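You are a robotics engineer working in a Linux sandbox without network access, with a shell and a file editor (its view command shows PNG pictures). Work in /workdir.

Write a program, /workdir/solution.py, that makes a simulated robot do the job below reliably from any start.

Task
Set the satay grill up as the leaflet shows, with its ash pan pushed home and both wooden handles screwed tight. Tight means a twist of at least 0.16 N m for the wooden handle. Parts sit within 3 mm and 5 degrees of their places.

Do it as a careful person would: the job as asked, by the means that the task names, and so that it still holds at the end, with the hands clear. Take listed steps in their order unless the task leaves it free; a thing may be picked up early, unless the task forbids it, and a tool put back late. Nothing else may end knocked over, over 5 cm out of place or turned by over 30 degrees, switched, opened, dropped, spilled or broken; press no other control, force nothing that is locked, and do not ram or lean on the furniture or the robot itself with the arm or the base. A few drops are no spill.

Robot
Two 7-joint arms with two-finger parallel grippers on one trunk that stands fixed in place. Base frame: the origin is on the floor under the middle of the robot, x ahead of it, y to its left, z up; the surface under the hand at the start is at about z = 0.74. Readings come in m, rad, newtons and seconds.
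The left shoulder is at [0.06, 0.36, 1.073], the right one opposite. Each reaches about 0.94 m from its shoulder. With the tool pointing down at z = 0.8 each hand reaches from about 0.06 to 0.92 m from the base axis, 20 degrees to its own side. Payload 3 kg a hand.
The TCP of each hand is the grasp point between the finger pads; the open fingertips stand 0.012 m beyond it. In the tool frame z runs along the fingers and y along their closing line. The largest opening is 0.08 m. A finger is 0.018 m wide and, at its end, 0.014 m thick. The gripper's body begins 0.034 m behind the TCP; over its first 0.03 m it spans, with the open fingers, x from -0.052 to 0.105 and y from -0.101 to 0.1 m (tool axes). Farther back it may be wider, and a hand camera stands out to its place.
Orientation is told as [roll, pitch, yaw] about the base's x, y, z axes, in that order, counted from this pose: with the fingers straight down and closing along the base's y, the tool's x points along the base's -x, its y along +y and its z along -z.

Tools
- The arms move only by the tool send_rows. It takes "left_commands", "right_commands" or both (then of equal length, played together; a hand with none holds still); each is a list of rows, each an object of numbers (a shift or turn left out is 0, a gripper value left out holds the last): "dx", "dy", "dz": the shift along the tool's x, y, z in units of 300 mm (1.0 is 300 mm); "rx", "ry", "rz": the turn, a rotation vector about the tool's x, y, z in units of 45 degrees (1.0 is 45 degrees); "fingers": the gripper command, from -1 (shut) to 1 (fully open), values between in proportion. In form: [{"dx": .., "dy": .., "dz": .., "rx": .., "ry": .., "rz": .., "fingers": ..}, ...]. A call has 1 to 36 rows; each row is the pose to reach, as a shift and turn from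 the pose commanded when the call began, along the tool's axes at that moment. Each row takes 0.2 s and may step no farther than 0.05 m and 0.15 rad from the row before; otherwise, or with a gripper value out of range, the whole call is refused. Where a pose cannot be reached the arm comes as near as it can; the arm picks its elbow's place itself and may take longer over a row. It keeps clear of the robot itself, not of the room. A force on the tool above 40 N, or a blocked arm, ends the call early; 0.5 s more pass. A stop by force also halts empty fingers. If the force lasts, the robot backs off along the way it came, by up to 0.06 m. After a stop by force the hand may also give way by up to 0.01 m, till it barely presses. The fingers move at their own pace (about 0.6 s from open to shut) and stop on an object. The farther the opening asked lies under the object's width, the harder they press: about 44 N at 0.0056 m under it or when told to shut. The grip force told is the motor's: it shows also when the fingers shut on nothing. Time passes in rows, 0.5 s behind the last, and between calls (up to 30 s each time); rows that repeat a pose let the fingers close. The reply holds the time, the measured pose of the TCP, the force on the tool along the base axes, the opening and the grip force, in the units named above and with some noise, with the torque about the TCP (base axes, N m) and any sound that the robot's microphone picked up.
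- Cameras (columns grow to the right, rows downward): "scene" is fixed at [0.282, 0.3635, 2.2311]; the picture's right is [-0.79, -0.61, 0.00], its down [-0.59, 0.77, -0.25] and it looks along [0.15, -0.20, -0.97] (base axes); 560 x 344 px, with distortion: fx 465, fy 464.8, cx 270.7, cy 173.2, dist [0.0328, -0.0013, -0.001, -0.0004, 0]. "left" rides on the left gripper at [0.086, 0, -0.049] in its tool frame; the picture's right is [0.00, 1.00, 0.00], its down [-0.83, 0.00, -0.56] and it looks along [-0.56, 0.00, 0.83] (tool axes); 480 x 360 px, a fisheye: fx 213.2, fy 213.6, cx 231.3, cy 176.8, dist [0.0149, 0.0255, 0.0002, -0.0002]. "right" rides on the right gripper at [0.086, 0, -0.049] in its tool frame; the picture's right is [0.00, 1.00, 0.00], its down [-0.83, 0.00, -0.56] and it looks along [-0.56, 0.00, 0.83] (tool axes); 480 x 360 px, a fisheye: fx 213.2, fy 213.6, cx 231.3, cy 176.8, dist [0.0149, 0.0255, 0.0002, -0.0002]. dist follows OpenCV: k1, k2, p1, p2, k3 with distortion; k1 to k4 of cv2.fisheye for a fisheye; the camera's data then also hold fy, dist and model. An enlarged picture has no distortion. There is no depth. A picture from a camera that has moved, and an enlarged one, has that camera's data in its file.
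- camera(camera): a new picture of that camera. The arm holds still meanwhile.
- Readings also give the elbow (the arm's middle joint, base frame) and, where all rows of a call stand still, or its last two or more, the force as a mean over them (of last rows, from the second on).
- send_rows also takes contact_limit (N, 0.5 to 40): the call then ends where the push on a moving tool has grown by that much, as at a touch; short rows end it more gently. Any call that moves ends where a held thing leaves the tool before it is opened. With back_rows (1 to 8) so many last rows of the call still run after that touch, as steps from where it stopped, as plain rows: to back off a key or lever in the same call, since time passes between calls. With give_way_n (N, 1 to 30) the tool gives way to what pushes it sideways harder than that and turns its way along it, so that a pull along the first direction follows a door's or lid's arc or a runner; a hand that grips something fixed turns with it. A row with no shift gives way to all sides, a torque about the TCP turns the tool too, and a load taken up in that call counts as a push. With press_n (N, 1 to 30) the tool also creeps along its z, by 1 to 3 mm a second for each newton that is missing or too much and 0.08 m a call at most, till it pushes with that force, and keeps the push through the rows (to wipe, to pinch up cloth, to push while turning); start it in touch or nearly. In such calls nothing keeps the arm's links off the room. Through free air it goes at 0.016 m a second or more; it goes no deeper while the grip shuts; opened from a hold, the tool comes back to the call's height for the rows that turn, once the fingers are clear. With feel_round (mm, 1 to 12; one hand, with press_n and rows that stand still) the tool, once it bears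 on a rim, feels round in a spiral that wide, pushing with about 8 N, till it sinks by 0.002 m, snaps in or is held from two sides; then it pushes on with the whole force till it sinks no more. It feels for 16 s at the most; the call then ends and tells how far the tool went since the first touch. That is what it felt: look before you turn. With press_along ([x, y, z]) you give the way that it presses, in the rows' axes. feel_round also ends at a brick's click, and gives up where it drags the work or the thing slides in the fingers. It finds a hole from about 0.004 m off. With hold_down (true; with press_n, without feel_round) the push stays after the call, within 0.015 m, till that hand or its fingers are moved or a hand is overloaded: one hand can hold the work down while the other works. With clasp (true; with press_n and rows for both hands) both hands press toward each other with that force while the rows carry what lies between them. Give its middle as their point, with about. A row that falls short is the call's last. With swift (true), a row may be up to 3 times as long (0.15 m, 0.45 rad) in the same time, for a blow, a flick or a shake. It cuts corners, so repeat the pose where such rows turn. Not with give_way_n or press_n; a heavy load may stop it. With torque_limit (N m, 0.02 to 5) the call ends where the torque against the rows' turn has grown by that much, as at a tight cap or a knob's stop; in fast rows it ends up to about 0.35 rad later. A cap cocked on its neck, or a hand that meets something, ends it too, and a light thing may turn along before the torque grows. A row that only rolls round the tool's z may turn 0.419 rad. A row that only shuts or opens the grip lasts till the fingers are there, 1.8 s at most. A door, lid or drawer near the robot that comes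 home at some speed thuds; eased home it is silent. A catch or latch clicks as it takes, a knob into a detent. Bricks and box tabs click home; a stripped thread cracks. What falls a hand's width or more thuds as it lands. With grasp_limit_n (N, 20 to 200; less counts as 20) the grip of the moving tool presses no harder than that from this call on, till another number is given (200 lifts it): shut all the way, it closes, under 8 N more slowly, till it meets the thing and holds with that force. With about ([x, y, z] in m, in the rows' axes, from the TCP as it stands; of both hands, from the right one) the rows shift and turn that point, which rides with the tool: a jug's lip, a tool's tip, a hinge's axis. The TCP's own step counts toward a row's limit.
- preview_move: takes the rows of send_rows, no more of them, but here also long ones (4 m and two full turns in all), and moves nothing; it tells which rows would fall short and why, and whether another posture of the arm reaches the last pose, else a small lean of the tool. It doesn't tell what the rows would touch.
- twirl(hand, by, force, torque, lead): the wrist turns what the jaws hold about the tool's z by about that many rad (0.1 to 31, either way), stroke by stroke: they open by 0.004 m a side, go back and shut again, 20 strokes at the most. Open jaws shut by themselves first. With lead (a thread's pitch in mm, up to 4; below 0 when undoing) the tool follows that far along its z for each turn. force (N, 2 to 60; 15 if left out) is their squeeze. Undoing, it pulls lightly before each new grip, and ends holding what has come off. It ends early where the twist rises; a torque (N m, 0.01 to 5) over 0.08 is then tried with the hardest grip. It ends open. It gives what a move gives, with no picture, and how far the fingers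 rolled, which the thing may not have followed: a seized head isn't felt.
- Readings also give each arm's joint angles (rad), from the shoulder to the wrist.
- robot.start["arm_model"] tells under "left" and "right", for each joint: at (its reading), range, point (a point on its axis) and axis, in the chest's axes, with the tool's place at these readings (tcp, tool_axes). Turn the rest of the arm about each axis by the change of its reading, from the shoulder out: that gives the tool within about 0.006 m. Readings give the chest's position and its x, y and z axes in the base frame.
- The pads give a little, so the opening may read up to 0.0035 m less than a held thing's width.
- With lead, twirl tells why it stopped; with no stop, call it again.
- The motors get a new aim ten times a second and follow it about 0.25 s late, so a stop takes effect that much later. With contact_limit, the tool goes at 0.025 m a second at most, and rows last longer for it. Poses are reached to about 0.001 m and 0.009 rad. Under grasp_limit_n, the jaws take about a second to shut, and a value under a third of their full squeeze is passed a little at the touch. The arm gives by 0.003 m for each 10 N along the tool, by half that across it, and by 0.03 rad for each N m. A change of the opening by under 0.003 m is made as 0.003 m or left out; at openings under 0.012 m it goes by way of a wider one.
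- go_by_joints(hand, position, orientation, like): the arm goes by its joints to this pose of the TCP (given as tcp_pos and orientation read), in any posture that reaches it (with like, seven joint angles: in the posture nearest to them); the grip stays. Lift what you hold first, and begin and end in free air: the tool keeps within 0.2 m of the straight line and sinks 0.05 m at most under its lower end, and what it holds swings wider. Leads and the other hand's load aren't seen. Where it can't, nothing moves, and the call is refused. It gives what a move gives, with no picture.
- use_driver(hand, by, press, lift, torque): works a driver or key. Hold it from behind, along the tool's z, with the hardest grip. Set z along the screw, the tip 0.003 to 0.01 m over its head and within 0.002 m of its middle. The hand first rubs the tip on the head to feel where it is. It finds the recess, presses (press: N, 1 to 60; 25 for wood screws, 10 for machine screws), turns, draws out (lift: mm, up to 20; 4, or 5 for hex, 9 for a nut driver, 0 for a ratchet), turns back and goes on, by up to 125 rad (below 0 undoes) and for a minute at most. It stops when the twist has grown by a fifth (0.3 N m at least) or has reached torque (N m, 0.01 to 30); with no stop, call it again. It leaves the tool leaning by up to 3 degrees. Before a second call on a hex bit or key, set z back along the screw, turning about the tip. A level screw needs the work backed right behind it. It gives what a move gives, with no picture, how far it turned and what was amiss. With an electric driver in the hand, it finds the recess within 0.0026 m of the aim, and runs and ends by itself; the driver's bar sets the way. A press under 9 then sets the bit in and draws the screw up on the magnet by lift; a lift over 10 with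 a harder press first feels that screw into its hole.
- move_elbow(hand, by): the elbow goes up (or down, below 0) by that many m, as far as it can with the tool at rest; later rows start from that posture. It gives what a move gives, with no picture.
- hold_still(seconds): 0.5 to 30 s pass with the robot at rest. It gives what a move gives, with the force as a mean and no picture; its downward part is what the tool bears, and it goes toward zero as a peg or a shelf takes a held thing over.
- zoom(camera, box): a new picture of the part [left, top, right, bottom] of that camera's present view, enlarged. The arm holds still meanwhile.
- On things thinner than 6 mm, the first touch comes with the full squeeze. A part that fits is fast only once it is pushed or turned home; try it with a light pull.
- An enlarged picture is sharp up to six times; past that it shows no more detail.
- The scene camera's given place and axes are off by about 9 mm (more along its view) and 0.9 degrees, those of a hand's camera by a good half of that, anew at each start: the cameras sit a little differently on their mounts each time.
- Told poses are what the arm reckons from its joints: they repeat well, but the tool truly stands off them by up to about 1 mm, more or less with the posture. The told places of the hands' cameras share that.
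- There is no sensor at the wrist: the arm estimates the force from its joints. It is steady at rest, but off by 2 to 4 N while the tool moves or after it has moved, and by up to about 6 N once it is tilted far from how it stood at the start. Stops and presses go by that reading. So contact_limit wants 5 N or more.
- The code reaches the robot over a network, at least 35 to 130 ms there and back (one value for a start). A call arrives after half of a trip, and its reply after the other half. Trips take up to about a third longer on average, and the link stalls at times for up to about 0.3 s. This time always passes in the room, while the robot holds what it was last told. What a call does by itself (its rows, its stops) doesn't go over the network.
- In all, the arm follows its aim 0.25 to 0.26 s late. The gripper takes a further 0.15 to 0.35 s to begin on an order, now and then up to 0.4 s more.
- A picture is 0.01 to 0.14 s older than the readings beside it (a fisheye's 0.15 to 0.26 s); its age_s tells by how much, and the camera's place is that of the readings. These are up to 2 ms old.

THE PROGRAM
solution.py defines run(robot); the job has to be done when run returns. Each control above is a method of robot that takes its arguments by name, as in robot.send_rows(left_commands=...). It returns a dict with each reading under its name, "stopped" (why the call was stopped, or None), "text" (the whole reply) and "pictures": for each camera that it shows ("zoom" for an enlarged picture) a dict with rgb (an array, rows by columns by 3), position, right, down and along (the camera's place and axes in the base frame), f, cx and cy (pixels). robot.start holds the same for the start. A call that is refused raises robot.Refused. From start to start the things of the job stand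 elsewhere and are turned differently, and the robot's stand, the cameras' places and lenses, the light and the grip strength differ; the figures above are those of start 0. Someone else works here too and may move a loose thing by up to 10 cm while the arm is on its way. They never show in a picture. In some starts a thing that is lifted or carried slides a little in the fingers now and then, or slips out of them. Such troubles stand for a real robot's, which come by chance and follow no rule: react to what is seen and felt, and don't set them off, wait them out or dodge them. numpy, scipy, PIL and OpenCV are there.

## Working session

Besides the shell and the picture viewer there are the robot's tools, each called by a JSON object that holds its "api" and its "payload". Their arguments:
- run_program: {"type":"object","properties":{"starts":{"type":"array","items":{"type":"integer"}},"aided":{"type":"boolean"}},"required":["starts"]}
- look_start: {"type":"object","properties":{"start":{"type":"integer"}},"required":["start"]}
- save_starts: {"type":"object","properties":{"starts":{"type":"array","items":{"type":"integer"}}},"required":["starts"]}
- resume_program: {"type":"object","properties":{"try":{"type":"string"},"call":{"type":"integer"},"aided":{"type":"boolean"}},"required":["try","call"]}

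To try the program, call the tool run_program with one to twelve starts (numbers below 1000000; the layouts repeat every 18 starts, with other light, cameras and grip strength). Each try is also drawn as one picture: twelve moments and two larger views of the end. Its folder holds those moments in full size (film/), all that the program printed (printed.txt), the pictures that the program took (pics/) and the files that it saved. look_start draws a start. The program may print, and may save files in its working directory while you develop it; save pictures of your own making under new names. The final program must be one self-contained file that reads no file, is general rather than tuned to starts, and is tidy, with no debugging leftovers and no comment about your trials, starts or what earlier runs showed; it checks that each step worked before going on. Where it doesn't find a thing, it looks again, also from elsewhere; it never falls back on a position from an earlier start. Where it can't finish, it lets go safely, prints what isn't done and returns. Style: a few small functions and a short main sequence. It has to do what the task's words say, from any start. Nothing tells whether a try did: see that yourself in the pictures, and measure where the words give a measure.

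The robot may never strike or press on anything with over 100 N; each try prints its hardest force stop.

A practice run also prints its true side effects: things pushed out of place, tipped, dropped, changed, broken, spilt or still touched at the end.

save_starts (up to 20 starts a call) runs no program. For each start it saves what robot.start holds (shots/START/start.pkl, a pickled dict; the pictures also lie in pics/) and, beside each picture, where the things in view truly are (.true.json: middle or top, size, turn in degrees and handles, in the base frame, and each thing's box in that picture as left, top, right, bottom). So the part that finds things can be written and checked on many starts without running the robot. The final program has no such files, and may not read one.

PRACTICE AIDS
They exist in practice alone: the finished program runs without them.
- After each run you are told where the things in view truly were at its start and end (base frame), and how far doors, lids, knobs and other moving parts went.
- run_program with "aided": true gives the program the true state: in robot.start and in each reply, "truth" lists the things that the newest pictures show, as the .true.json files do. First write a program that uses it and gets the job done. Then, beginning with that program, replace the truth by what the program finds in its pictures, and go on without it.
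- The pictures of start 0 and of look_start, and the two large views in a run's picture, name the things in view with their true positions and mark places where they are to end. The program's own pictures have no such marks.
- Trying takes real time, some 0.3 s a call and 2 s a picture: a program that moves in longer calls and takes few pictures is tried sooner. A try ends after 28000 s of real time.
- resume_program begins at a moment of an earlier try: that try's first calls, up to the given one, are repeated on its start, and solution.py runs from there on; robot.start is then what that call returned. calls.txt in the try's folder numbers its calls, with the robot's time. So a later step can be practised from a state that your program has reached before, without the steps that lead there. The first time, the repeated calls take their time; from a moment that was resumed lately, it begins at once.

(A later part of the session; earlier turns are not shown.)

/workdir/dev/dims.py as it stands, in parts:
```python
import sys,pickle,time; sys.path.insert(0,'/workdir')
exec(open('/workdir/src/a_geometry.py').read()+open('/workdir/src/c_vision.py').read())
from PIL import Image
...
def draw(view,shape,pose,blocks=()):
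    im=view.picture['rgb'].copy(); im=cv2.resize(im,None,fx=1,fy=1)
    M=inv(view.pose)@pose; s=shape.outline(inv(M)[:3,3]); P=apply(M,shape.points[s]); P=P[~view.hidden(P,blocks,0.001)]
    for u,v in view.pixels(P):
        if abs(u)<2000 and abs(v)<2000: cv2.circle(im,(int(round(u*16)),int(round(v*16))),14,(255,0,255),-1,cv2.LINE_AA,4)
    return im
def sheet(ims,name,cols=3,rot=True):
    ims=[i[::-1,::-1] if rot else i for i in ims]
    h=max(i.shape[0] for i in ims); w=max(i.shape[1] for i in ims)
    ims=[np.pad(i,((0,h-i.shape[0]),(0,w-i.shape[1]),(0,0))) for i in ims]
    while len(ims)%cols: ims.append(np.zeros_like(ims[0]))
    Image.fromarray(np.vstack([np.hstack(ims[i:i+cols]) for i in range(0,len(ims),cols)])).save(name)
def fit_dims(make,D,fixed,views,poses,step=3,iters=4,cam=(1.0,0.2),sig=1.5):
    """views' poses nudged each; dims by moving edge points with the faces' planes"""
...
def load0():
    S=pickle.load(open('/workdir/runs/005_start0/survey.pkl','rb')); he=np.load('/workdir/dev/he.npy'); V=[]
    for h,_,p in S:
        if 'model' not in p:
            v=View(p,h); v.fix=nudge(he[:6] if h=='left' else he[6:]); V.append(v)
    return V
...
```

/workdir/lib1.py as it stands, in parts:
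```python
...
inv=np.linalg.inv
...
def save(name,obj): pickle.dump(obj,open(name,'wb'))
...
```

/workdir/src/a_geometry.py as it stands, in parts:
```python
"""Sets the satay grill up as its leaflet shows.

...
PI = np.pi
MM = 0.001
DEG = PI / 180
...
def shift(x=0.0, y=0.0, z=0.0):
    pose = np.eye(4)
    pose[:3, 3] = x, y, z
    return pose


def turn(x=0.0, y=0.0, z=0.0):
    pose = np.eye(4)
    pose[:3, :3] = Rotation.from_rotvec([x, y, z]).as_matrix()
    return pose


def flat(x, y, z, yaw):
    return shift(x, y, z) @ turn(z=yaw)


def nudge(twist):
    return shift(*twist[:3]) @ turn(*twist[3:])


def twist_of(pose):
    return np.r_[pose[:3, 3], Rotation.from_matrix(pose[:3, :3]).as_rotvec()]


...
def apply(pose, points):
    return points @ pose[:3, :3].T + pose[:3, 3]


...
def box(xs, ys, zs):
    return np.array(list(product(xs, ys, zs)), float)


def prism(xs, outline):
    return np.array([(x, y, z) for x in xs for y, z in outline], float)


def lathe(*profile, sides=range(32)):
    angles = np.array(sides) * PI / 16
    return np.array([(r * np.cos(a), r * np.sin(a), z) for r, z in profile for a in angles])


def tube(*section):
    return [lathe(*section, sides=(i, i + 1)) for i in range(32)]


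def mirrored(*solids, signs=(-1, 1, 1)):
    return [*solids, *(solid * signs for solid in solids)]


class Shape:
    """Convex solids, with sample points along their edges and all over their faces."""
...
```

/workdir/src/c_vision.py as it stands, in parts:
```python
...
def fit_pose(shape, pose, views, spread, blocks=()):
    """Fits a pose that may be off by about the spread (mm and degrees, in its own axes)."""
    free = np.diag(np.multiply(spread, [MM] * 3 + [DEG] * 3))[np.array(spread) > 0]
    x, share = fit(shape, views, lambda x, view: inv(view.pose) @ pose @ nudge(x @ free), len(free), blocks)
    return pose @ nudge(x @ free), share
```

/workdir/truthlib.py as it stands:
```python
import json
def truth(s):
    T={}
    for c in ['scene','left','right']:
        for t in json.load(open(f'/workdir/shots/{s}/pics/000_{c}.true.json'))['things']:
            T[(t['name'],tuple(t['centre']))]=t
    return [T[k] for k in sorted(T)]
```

```bash
cd /workdir && cat > dev/dims3.py <<'E'
exec(open('/workdir/dev/dims.py').read().split("if __name__")[0])
V=load0(); he=np.load('/workdir/dev/he2.npy')
for v in V: v.fix=nudge(he[:6] if v.hand=='left' else he[6:])
def pan(d):
    g=d.__getitem__; W,Y0,Y1,H,T=g('W'),g('Y0'),g('Y1'),g('H'),g('T')
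    return [box((-g('pw'),g('pw')),(-g('pt'),0),(g('p0'),g('p1'))), box((-W,W),(Y0,Y1),(0,g('f'))), box((-W,W),(Y0,Y0+T),(g('f'),H)), box((-W,W),(Y1-T,Y1),(g('f'),H)), *mirrored(box((W-T,W),(Y0+T,Y1-T),(g('f'),H))), box((-g('kw'),g('kw')),(-g('kl'),-g('pt')),(g('k0'),g('k1')))]
def grate(d):
    g=d.__getitem__
    return [box((-g('L'),g('L')),(-g('W'),g('W')),(0,g('T'))), box((-g('tx'),g('tx')),(-g('ty'),g('ty')),(g('T'),g('tz'))), *mirrored(*mirrored(box((g('r0'),g('r1')),(g('y0'),g('y1')),(g('T'),g('rz')))),signs=(1,-1,1))]
def log(d):
    g=d.__getitem__; R=g('R')
    return [prism((-g('L'),g('L')),[(R*np.cos(a),R*np.sin(a)+R*0.866) for a in np.arange(6)*PI/3])]
def bar(d):
    g=d.__getitem__; a,b=g('a'),g('b')
    return [box((-g('x0'),g('x0')),(-a,a),(9-g('h'),9+g('h'))),*mirrored(box((g('x0'),g('x1')),(-b,b),(0,g('H'))))]
def shield(d):
    g=d.__getitem__
    return [box((-g('L'),g('L')),(-g('t'),g('t')),(g('z0'),g('z1'))), *mirrored(box((-g('bl'),g('bl')),(g('s'),g('bw')),(0,g('bh'))),signs=(1,-1,1))]
def pot(d):
    g=d.__getitem__
    return tube((g('ri'),g('f')),(g('ri'),g('H')-1.5),(g('rt'),g('H')),(g('ro'),g('H')),(g('ro'),g('f')))+[lathe((g('ro')-1,0),(g('ro'),1),(g('ro'),g('f')))]
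def lid(d):
    g=d.__getitem__
    return [lathe((g('p0'),0),(g('p1'),g('z0'))),lathe((g('R'),g('z0')),(g('R'),g('z1'))),lathe((g('k'),g('z1')),(g('k'),g('z2')),(g('k2'),g('H')))]
def handle(d):
    g=d.__getitem__
    return [lathe((g('n'),0),(g('n'),g('z0'))),lathe((g('n1'),g('z0')),(g('R'),g('z1')),(g('R'),g('z2')),(g('r3'),g('H')))]
def lying(x,y,yaw): return flat(x,y,0.756,yaw*DEG)@turn(y=-PI/2)@shift(z=-0.0265)
J=[(pan,dict(W=89,Y0=1,Y1=95,H=17.5,T=2.5,pw=98,pt=3,p0=0,p1=24,f=2,kw=15,kl=28,k0=2,k1=22),[17,18,19],flat(0.508,0.099,0.74,-84*DEG)@shift(y=-0.0335),('p0',)),
 (grate,dict(L=134,W=46.5,T=4,tx=4,ty=23.5,tz=34,r0=25,r1=116.5,y0=16.5,y1=19.5,rz=8),[10,11,14,15],flat(0.668,0.404,0.74,1*DEG),()),
 (log,dict(L=50,R=19.6),[12],flat(0.488,0.344,0.74,-89*DEG),()),
 (bar,dict(a=5,b=9,h=5,x0=143,x1=153,H=18),[7,8,9,6,5],flat(0.828,0.066,0.74,89*DEG),()),
 (shield,dict(L=125,t=2,z0=8,z1=88,bl=80,s=3,bw=22,bh=26),[13,16],flat(0.618,0.548,0.74,-23*DEG),()),
 (pot,dict(ri=22.5,f=4,H=48,rt=23.5,ro=26),[32,33,19],flat(0.504,-0.063,0.74,0),()),
 (lid,dict(p0=19,p1=21,z0=7,R=26.5,z1=10,k=8,z2=28,k2=6,H=30),[31],flat(0.482,-0.29,0.74,0),()),
 (handle,dict(n=12,z0=18,n1=12,R=16,z1=24,z2=48,r3=12,H=53),[25,28,30],lying(0.649,-0.412,-153),()),
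 (handle,dict(n=12,z0=18,n1=12,R=16,z1=24,z2=48,r3=12,H=53),[24,27,29],lying(0.665,-0.328,-154),())]
ims=[]
for make,D,idx,P,fixed in J:
    vs=[V[i] for i in idx]; sh=Shape(make(D),1.5 if make in(handle,lid,pot) else 3)
    sp=[1.5,1.5,0,0,0,1] if make is not handle else [0,1.5,1.5,1,0,0]
    P2,q=fit_pose(sh,P,vs,sp); print(make.__name__,(twist_of(inv(P)@P2)*[1000,1000,1000,57,57,57]).round(2),round(q,2))
    D=fit_dims(make,D,fixed,vs,[P2]*len(vs),step=1.5 if make in(handle,lid,pot) else 3,iters=4,cam=(0.3,0.05))
    sh=Shape(make(D),1.5 if make in(handle,lid,pot) else 3)
    ims+=[draw(v,sh,P2) for v in vs[:2]]
sheet(ims,'/workdir/pics/m.png',cols=4)
E
python3 dev/dims3.py | grep -v share
```

```text
pan [-1.47 -1.86  0.    0.    0.    0.04] 0.5
W=87.35(0.05) Y0=3.91(0.04) Y1=94.00(0.06) H=16.77(0.10) T=-0.02(0.04) pw=97.04(0.16) pt=0.01(0.03) p1=23.44(0.14) f=2.04(0.24) kw=14.32(0.08) kl=27.64(0.07) k0=1.03(0.25) k1=21.49(0.16)
grate [-1.   -0.68  0.    0.    0.    0.46] 0.5
L=134.24(0.06) W=46.41(0.03) T=2.89(0.09) tx=3.19(0.04) ty=23.79(0.06) tz=32.42(0.12) r0=24.82(0.13) r1=116.14(0.17) y0=16.38(0.04) y1=20.52(0.04) rz=5.58(0.09)
log [ 0.67 -0.19  0.    0.    0.    0.39] 0.76
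L=49.52(0.06) R=19.56(0.03)
bar [ 0.32 -0.09  0.    0.    0.    0.16] 0.51
a=4.74(0.03) b=8.21(0.09) h=4.14(0.09) x0=143.16(0.14) x1=152.93(0.13) H=17.04(0.17)
shield [ 0.46  0.84  0.    0.    0.   -0.39] 0.64
L=125.57(0.08) t=1.76(0.05) z0=7.75(0.21) z1=86.72(0.11) bl=80.08(0.10) s=3.66(0.17) bw=21.88(0.12) bh=24.60(0.13)
pot [0.2  0.49 0.   0.   0.   0.06] 0.5
ri=22.53(0.04) f=4.00(0.53) H=47.90(0.06) rt=23.38(0.02) ro=25.85(0.02)
lid [-1.76 -0.48  0.    0.    0.   -0.07] 0.73
p0=18.98(0.19) p1=21.00(0.53) z0=6.90(0.15) R=26.31(0.03) z1=9.93(0.14) k=7.80(0.03) z2=27.74(0.14) k2=5.92(0.05) H=29.88(0.14)
handle [ 0.   -0.56 -0.39  0.17  0.    0.  ] 0.79
n=12.00(0.53) z0=18.00(0.53) n1=12.00(0.53) R=16.10(0.19) z1=24.00(0.53) z2=46.21(0.37) r3=12.02(0.14) H=53.39(0.26)
handle [ 0.  0.  0. -0.  0. -0.] 0.0
n=12.00(0.53) z0=18.00(0.53) n1=12.00(0.53) R=16.00(0.53) z1=24.00(0.53) z2=48.00(0.53) r3=12.00(0.53) H=53.00(0.53)<string>:53: RuntimeWarning: Mean of empty slice.
numpy/_core/_methods.py:144: RuntimeWarning: invalid value encountered in scalar divide
  ret = ret.dtype.type(ret / rcount)
```

View /workdir/pics/m.png

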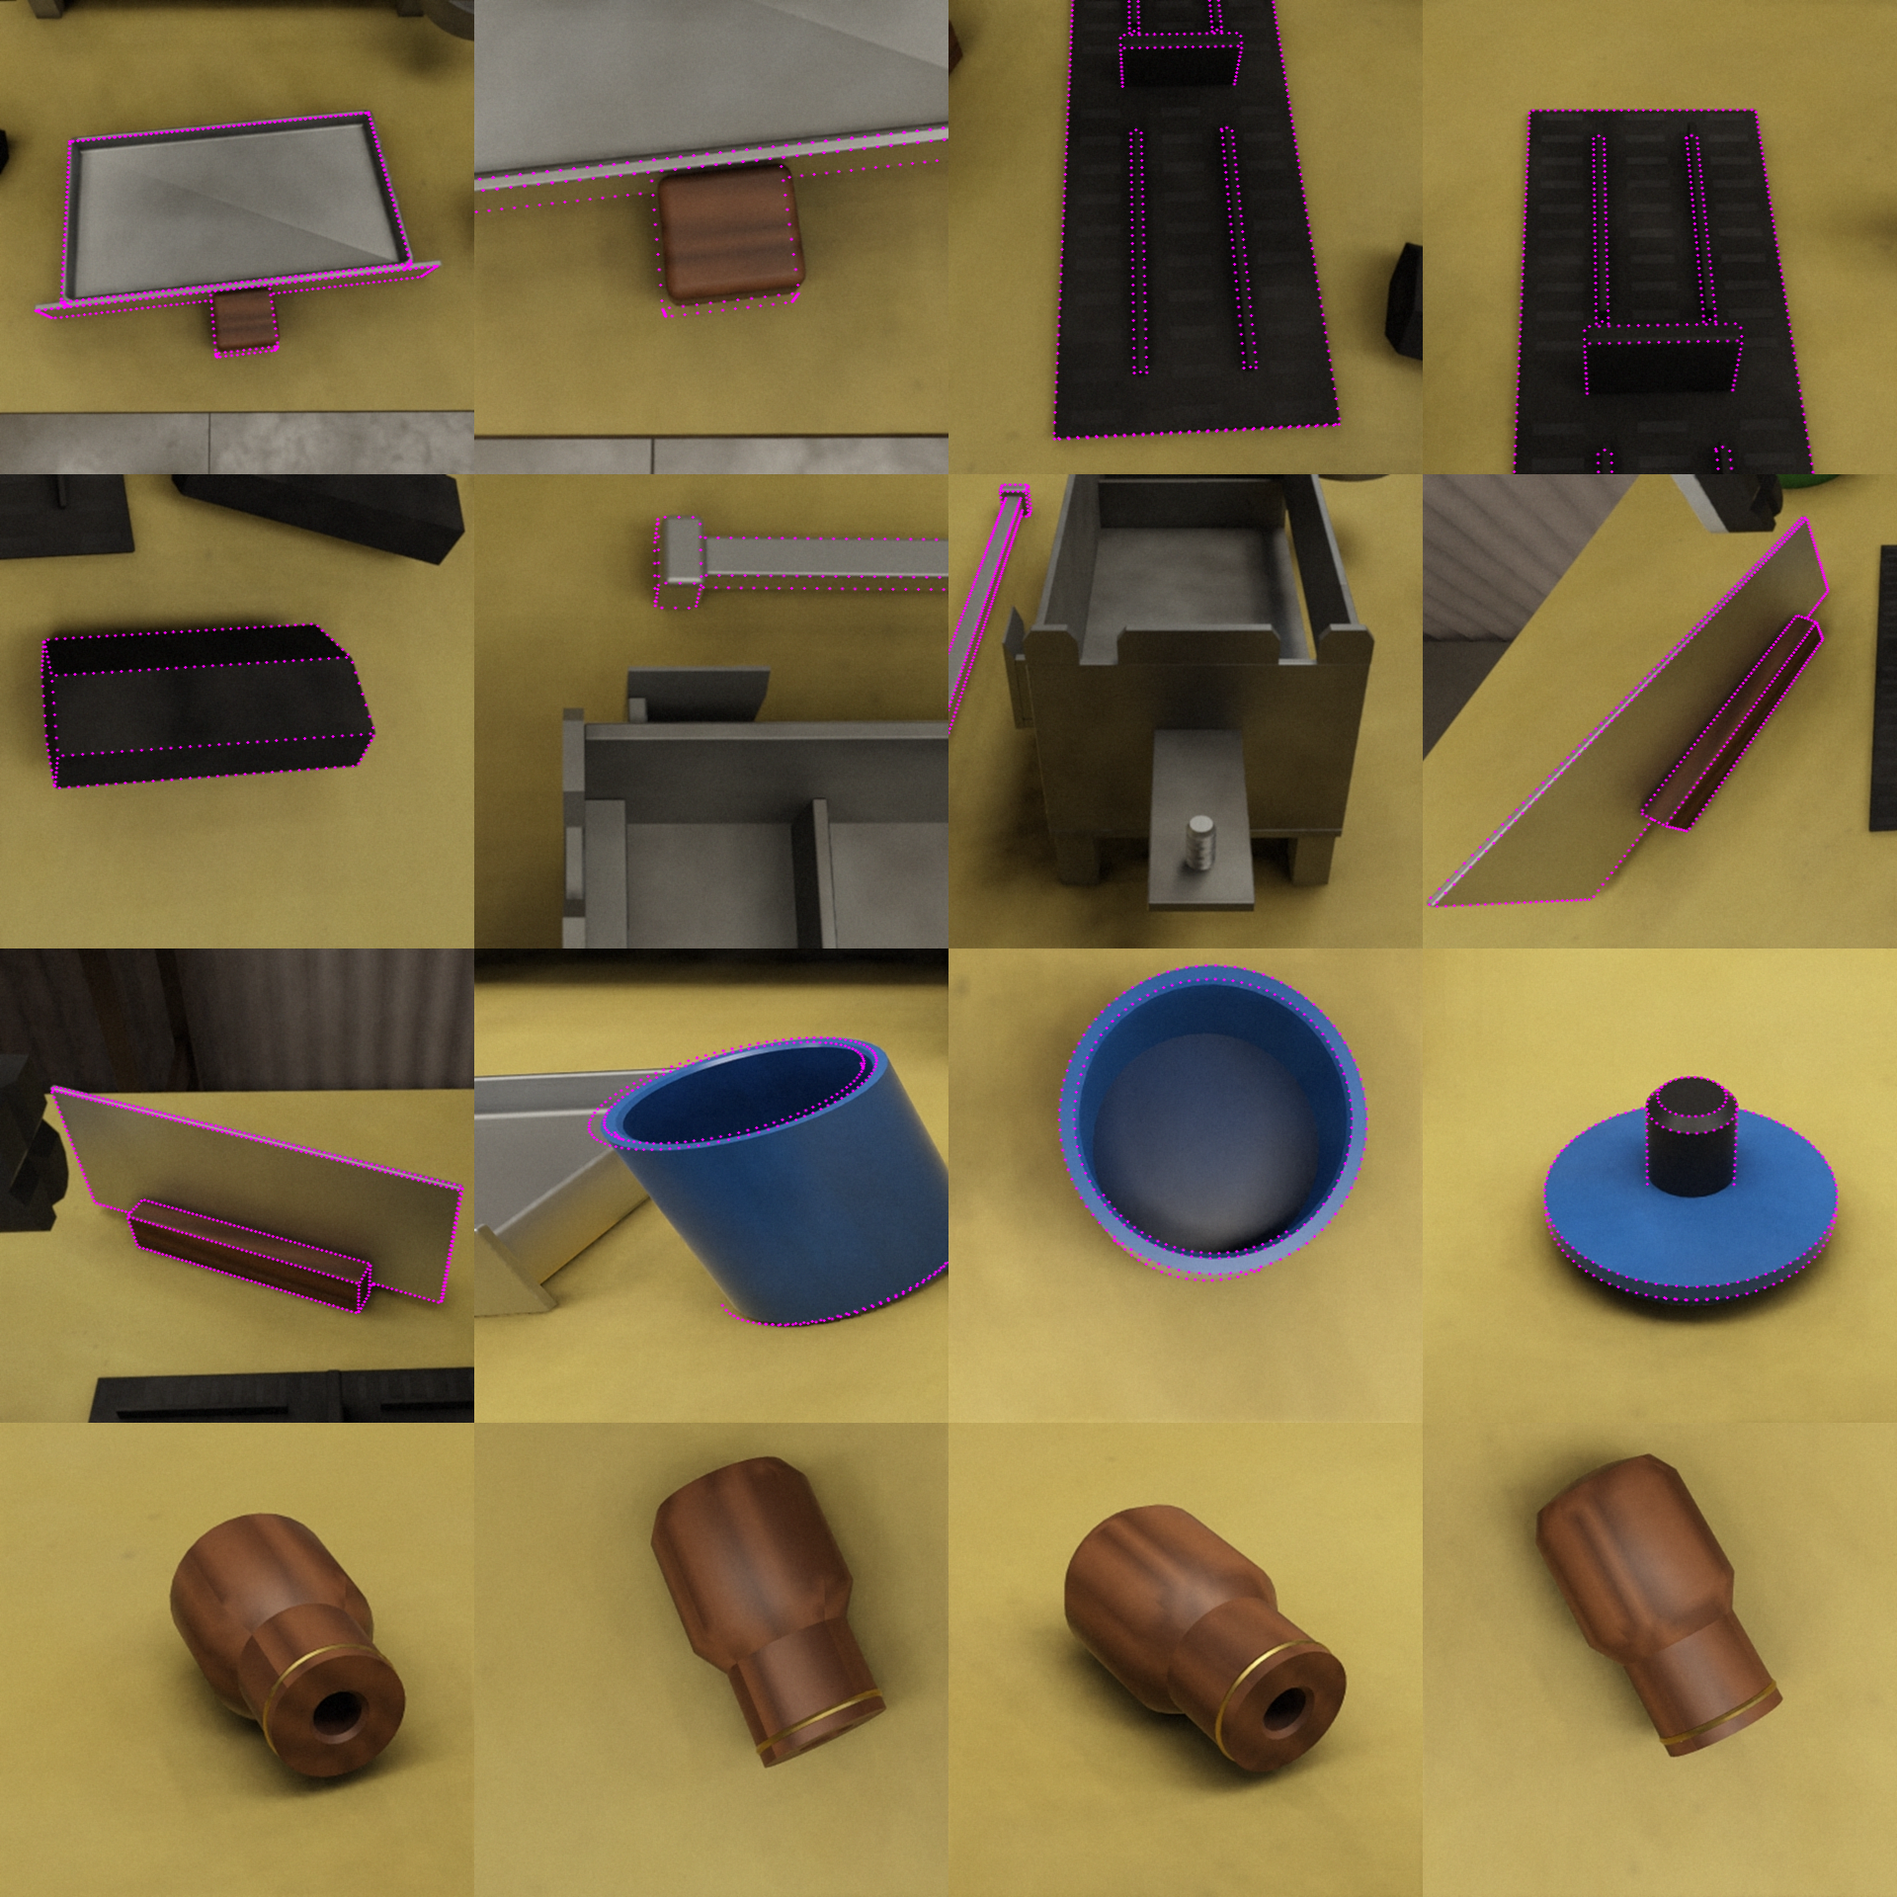

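```bash
cd /workdir && python3 - <<'E'
s=open('dev/dims3.py').read()
s=s.replace("""return tube((g('ri'),g('f')),(g('ri'),g('H')-1.5),(g('rt'),g('H')),(g('ro'),g('H')),(g('ro'),g('f')))+[lathe((g('ro')-1,0),(g('ro'),1),(g('ro'),g('f')))]""",
"""return tube((g('ri'),43),(g('ri'),g('H')),(g('ro'),g('H')),(g('ro'),43))+[lathe((g('ro'),0),(g('ro'),43))]""")
a=s.index('J=['); b=s.index('ims=[]')
s=s[:a]+"""J=[(pan,dict(W=90,Y0=0.5,Y1=96,H=18,T=2.5,pw=98,pt=3,p0=0,p1=24,f=2,kw=14,kl=27,k0=2,k1=21),[17,18,19],flat(0.508,0.099,0.74,-84*DEG)@shift(y=-0.0345),('p0','T','pt','f','k0')),
 (pot,dict(ri=22.7,H=48,ro=26),[32,33,19],flat(0.504,-0.063,0.74,0),()),
 (handle,dict(n=12,z0=18,n1=12,R=16,z1=24,z2=48,r3=12,H=53),[24,27,29],lying(0.649,-0.412,-153),()),
 (handle,dict(n=12,z0=18,n1=12,R=16,z1=24,z2=48,r3=12,H=53),[25,28,30],lying(0.665,-0.328,-154),())]
"""+s[b:]
s=s.replace("vs[:2]","vs[:3]").replace("cols=4","cols=3").replace("cam=(0.3,0.05)","cam=(0.6,0.1)")
open('dev/dims4.py','w').write(s)
E
python3 dev/dims4.py | grep -v share
```

```text
pan [ 1.48  1.38  0.    0.    0.   -0.  ] 0.49
W=88.57(0.07) Y0=0.21(0.04) Y1=93.40(0.08) H=16.45(0.12) pw=98.06(0.17) p1=24.13(0.16) kw=14.13(0.05) kl=28.33(0.06) k1=21.20(0.17)
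pot [-0.5  -4.6   0.    0.    0.   -0.05] 0.43
ri=23.21(0.03) H=47.27(0.06) ro=25.71(0.02)
handle [ 0.   -0.63 -0.9  -0.43  0.    0.  ] 0.36
n=11.97(0.02) z0=17.97(0.44) n1=11.91(0.31) R=15.91(0.02) z1=23.84(0.09) z2=45.70(0.10) r3=12.90(0.03) H=50.76(0.05)
handle [ 0.    0.08 -0.36 -0.28  0.   -0.  ] 0.44
n=11.95(0.02) z0=18.00(0.44) n1=11.99(0.30) R=15.91(0.02) z1=23.89(0.10) z2=45.89(0.08) r3=11.74(0.06) H=52.54(0.09)
```

View /workdir/pics/m.png

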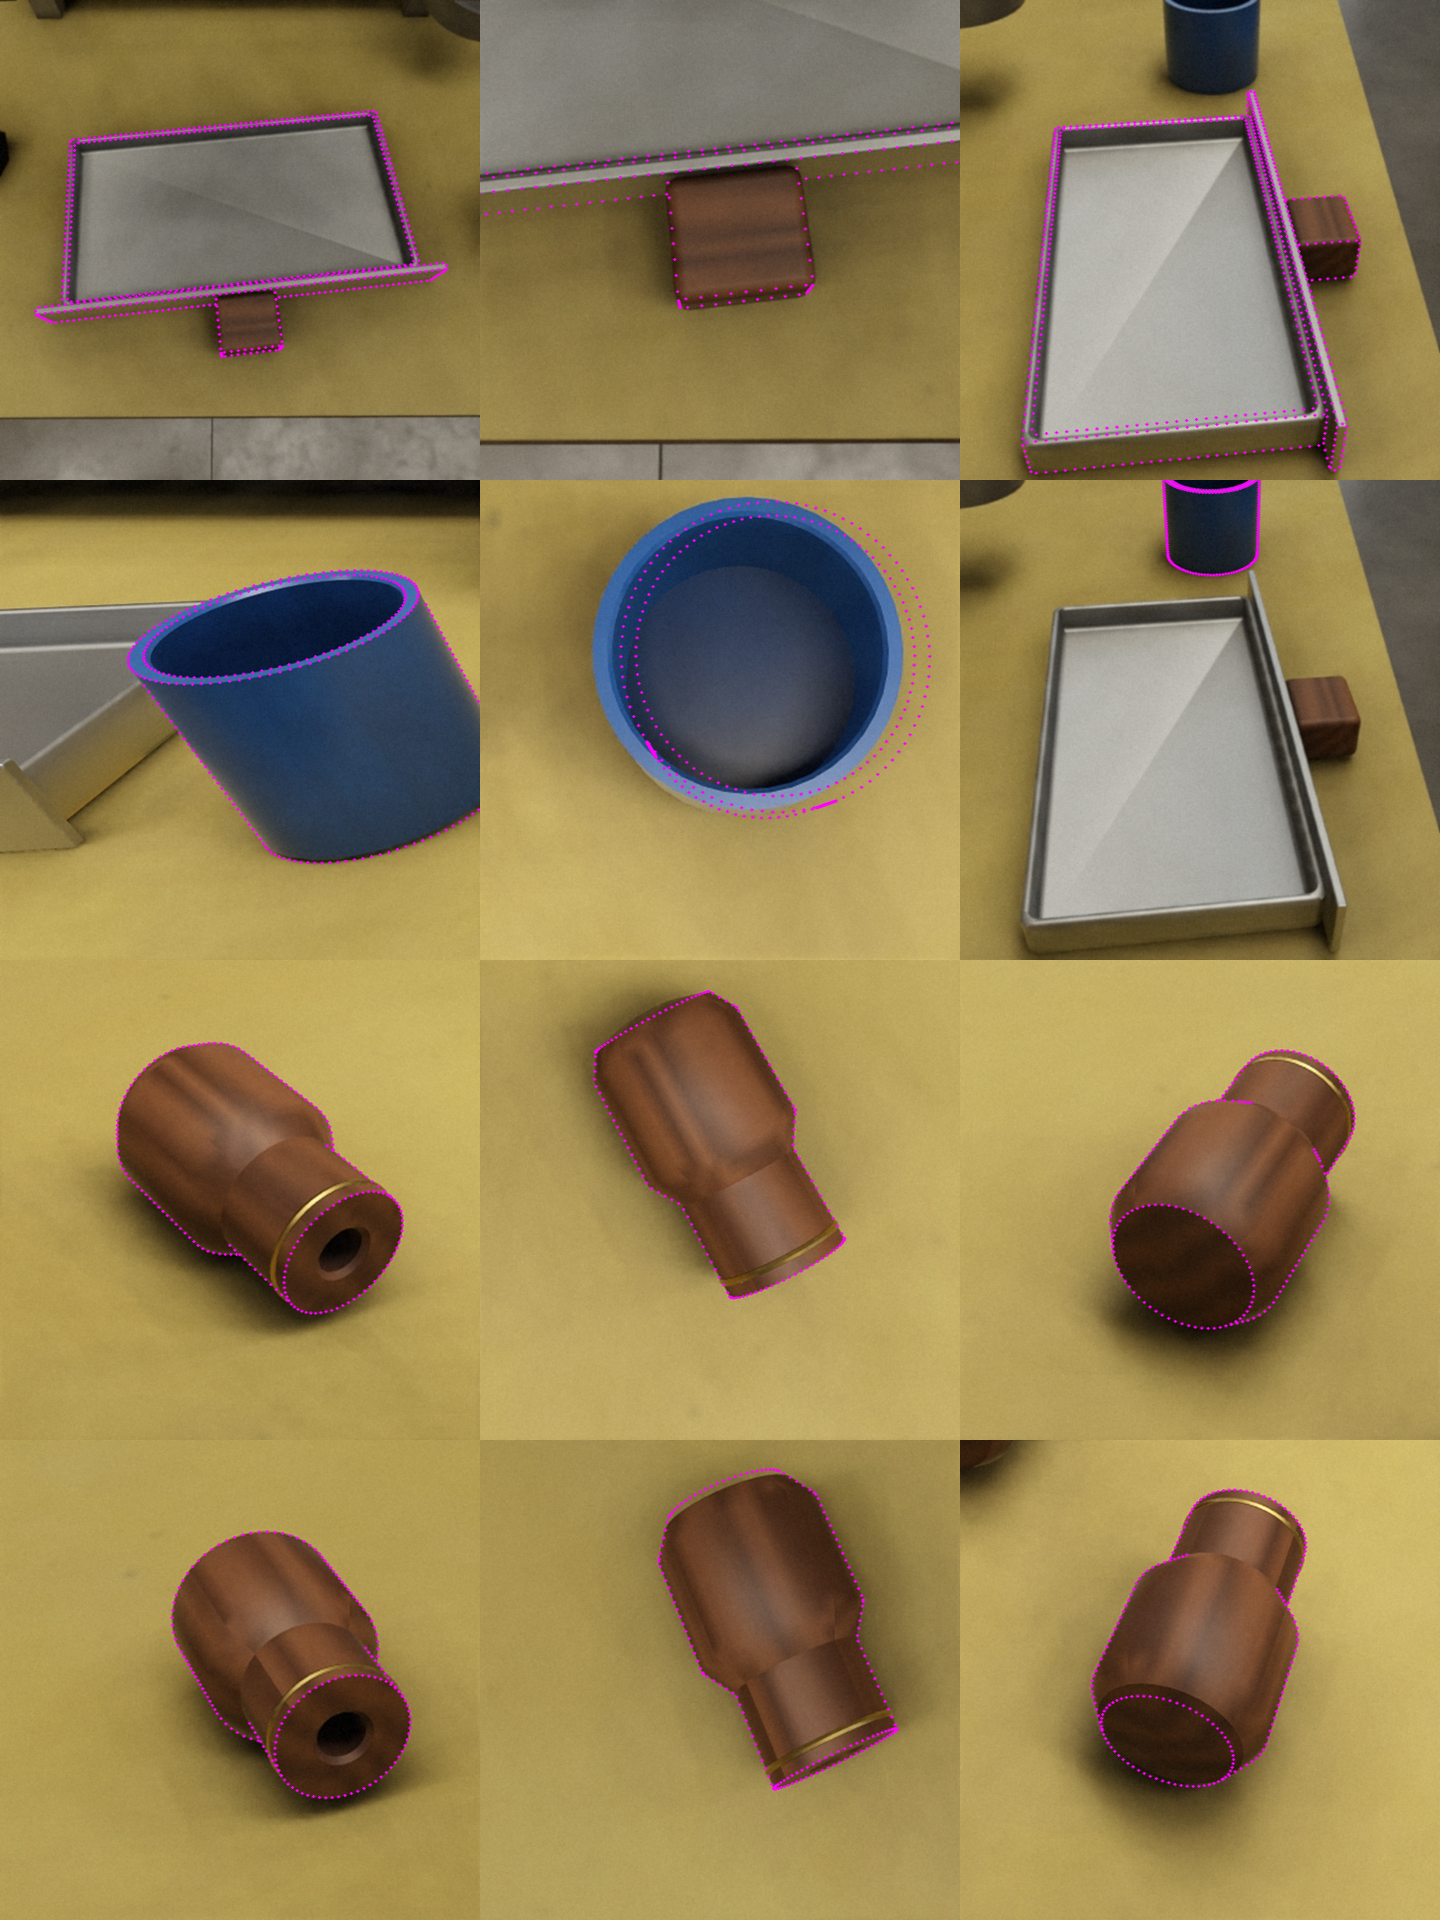

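```bash
cd /workdir && cat > dev/lay.py <<'E'
import sys; sys.path.insert(0,'/workdir')
exec(open('/workdir/src/a_geometry.py').read())
from truthlib import truth
from PIL import Image
SL,SR=np.array([0.06,0.36]),np.array([0.06,-0.36])
ims=[]
for s in range(18):
    T=truth(s); g=[t for t in T if t['name']=='satay grill'][0]
    G=flat(*g['centre'][:2],0.74,g['yaw']*DEG)@shift(y=0.0295)
    rev=abs(g['yaw']+90)>90
    G2=G@turn(z=PI) if rev else G
    P=lambda x,y: apply(G2,np.array([x,y,0])*MM)[:2]
    print(s,'G',G[:2,3].round(3),g['yaw'],'L: ring %.2f stud %.2f mid %.2f log %.2f shield %.2f | R: ring %.2f stud %.2f mid %.2f Lstud %.2f'%(*[norm(P(*p)-SL) for p in [(138,-88),(-197,0),(0,0),(71,0),(0,54)]],*[norm(P(*p)-SR) for p in [(138,-88),(197,0),(0,0),(-197,0)]]), '| far', [(t['name'].split()[-1],round(float(min(norm(t['centre'][:2]-SL),norm(t['centre'][:2]-SR))),2)) for t in T if min(norm(t['centre'][:2]-SL),norm(t['centre'][:2]-SR))>0.76])
    im=np.full((330,480,3),255,np.uint8); px=lambda p:(int(240-p[1]*300),int(330-(p[0]-0.1)*330*0.91))
    for t in T:
        sz=t['size'] if 'handle' not in t['name'] else [0.053,0.032]
        M=flat(*t['centre'][:2],0,t['yaw']*DEG); c=apply(M,np.array([[1,1,0],[1,-1,0],[-1,-1,0],[-1,1,0]])*[sz[0]/2,sz[1]/2,0])
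        if 'grill' in t['name']:
            for b in ([140,52],[212,14]): cv2.polylines(im,[np.array([px(p) for p in apply(G,np.array([[1,1,0],[1,-1,0],[-1,-1,0],[-1,1,0]])*[b[0]*MM,b[1]*MM,0])])],True,(0,0,0),2)
            cv2.circle(im,px(apply(G,np.array([0.138,-0.088,0]))),9,(0,0,0),2)
        else:
            col={'pan':(120,120,120),'pot':(0,0,255),'lid':(0,180,255),'log':(60,60,60),'grate':(0,120,0),'bar':(200,0,200),'block':(150,80,0),'shield':(150,150,0),'handle':(255,0,0)}[t['name'].split()[-1]]
            cv2.polylines(im,[np.array([px(p) for p in c])],True,col,2)
            if 'handle' in t['name']: cv2.line(im,px(M[:3,3]),px(apply(M,np.array([0.05,0,0]))),col,1)
            if 'pan' in t['name']: cv2.line(im,px(M[:3,3]),px(apply(M,np.array([0,-0.08,0]))),col,2)
    for S in (SL,SR): cv2.circle(im,px(S),int(0.79*300),(200,200,200),1)
    cv2.putText(im,str(s),(5,25),0,0.9,(255,0,0),2); ims.append(im)
ims+=[ims[0]*0]*2
Image.fromarray(np.vstack([np.hstack(ims[i:i+4]) for i in range(0,20,4)])).save('pics/lay.png')
E
python3 dev/lay.py
```

```text
0 G [0.716 0.1  ] -90.0 L: ring 0.69 stud 0.66 mid 0.71 log 0.73 shield 0.76 | R: ring 0.65 stud 0.71 mid 0.80 Lstud 0.93 | far [('bar', 0.82)]
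1 G [0.702 0.056] -91.0 L: ring 0.71 stud 0.65 mid 0.71 log 0.74 shield 0.76 | R: ring 0.62 stud 0.68 mid 0.77 Lstud 0.89 | far []
2 G [0.822 0.158] -97.0 L: ring 0.74 stud 0.79 mid 0.79 log 0.80 shield 0.84 | R: ring 0.77 stud 0.81 mid 0.92 Lstud 1.06 | far []
3 G [0.731 0.015] -89.0 L: ring 0.76 stud 0.68 mid 0.76 log 0.79 shield 0.80 | R: ring 0.63 stud 0.70 mid 0.77 Lstud 0.88 | far [('leaflet', 0.9)]
4 G [0.776 0.128] -88.0 L: ring 0.74 stud 0.71 mid 0.75 log 0.78 shield 0.80 | R: ring 0.72 stud 0.78 mid 0.87 Lstud 0.99 | far []
5 G [0.819 0.04 ] -97.0 L: ring 0.79 stud 0.79 mid 0.82 log 0.85 shield 0.88 | R: ring 0.71 stud 0.76 mid 0.86 Lstud 0.98 | far [('grill', 0.8)]
6 G [0.711 0.046] -95.0 L: ring 0.71 stud 0.68 mid 0.72 log 0.75 shield 0.77 | R: ring 0.62 stud 0.67 mid 0.77 Lstud 0.90 | far [('leaflet', 0.93)]
7 G [0.716 0.123] 89.0 L: ring 0.68 stud 0.66 mid 0.70 log 0.72 shield 0.75 | R: ring 0.66 stud 0.71 mid 0.81 Lstud 0.95 | far []
8 G [0.701 0.166] 87.0 L: ring 0.64 stud 0.65 mid 0.67 log 0.69 shield 0.72 | R: ring 0.67 stud 0.71 mid 0.83 Lstud 0.97 | far [('leaflet', 0.92)]
9 G [0.662 0.059] -98.0 L: ring 0.65 stud 0.64 mid 0.67 log 0.70 shield 0.72 | R: ring 0.58 stud 0.62 mid 0.73 Lstud 0.88 | far [('leaflet', 0.88), ('tray', 0.81)]Traceback (most recent call last):
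  File "/workdir/dev/lay.py", line 22, in <module>
    col={'pan':(120,120,120),'pot':(0,0,255),'lid':(0,180,255),'log':(60,60,60),'grate':(0,120,0),'bar':(200,0,200),'block':(150,80,0),'shield':(150,150,0),'handle':(255,0,0)}[t['name'].split()[-1]]
        ~~~~~~~~~~~~~~~~~~~~~~~~~~~~~~~~~~~~~~~~~~~~~~~~~~~~~~~~~~~~~~~~~~~~~~~~~~~~~~~~~~~~~~~~~~~~~~~~~~~~~~~~~~~~~~~~~~~~~~~~~~~~~~~~~~~~~~~~~~~~~~~~~~~~~~~~~~~~~~~~~~~~~~~^^^^^^^^^^^^^^^^^^^^^^^
KeyError: 'tray'
```

View /workdir/pics/lay.png

```text
The path /workdir/pics/lay.png does not exist. Please provide a valid path.
```

```bash
cd /workdir && sed -i "s/\[t\['name'\].split()\[-1\]\]$/.get(t['name'].split()[-1],(0,200,200))/" dev/lay.py && python3 dev/lay.py | tail -8
```

```text
10 G [0.82 0.04] 84.0 L: ring 0.80 stud 0.79 mid 0.82 log 0.85 shield 0.88 | R: ring 0.71 stud 0.77 mid 0.86 Lstud 0.98 | far [('grill', 0.85), ('handle', 0.77)]
11 G [0.759 0.108] 85.0 L: ring 0.71 stud 0.72 mid 0.74 log 0.76 shield 0.80 | R: ring 0.69 stud 0.73 mid 0.84 Lstud 0.98 | far [('grill', 0.77), ('handle', 0.83)]
12 G [0.705 0.173] -91.0 L: ring 0.64 stud 0.65 mid 0.67 log 0.69 shield 0.72 | R: ring 0.68 stud 0.72 mid 0.84 Lstud 0.98 | far [('leaflet', 0.86), ('tray', 0.86)]
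13 G [0.739 0.11 ] -96.0 L: ring 0.69 stud 0.70 mid 0.72 log 0.74 shield 0.78 | R: ring 0.67 stud 0.71 mid 0.83 Lstud 0.97 | far []
14 G [0.707 0.027] -92.0 L: ring 0.73 stud 0.67 mid 0.73 log 0.76 shield 0.78 | R: ring 0.61 stud 0.67 mid 0.75 Lstud 0.88 | far []
15 G [0.743 0.101] -88.0 L: ring 0.72 stud 0.68 mid 0.73 log 0.76 shield 0.78 | R: ring 0.68 stud 0.74 mid 0.82 Lstud 0.94 | far [('leaflet', 0.94)]
16 G [0.666 0.05 ] -90.0 L: ring 0.68 stud 0.62 mid 0.68 log 0.72 shield 0.73 | R: ring 0.58 stud 0.64 mid 0.73 Lstud 0.86 | far [('handle', 0.77)]
17 G [0.615 0.2  ] -90.0 L: ring 0.55 stud 0.56 mid 0.58 log 0.60 shield 0.63 | R: ring 0.63 stud 0.66 mid 0.79 Lstud 0.94 | far []
```

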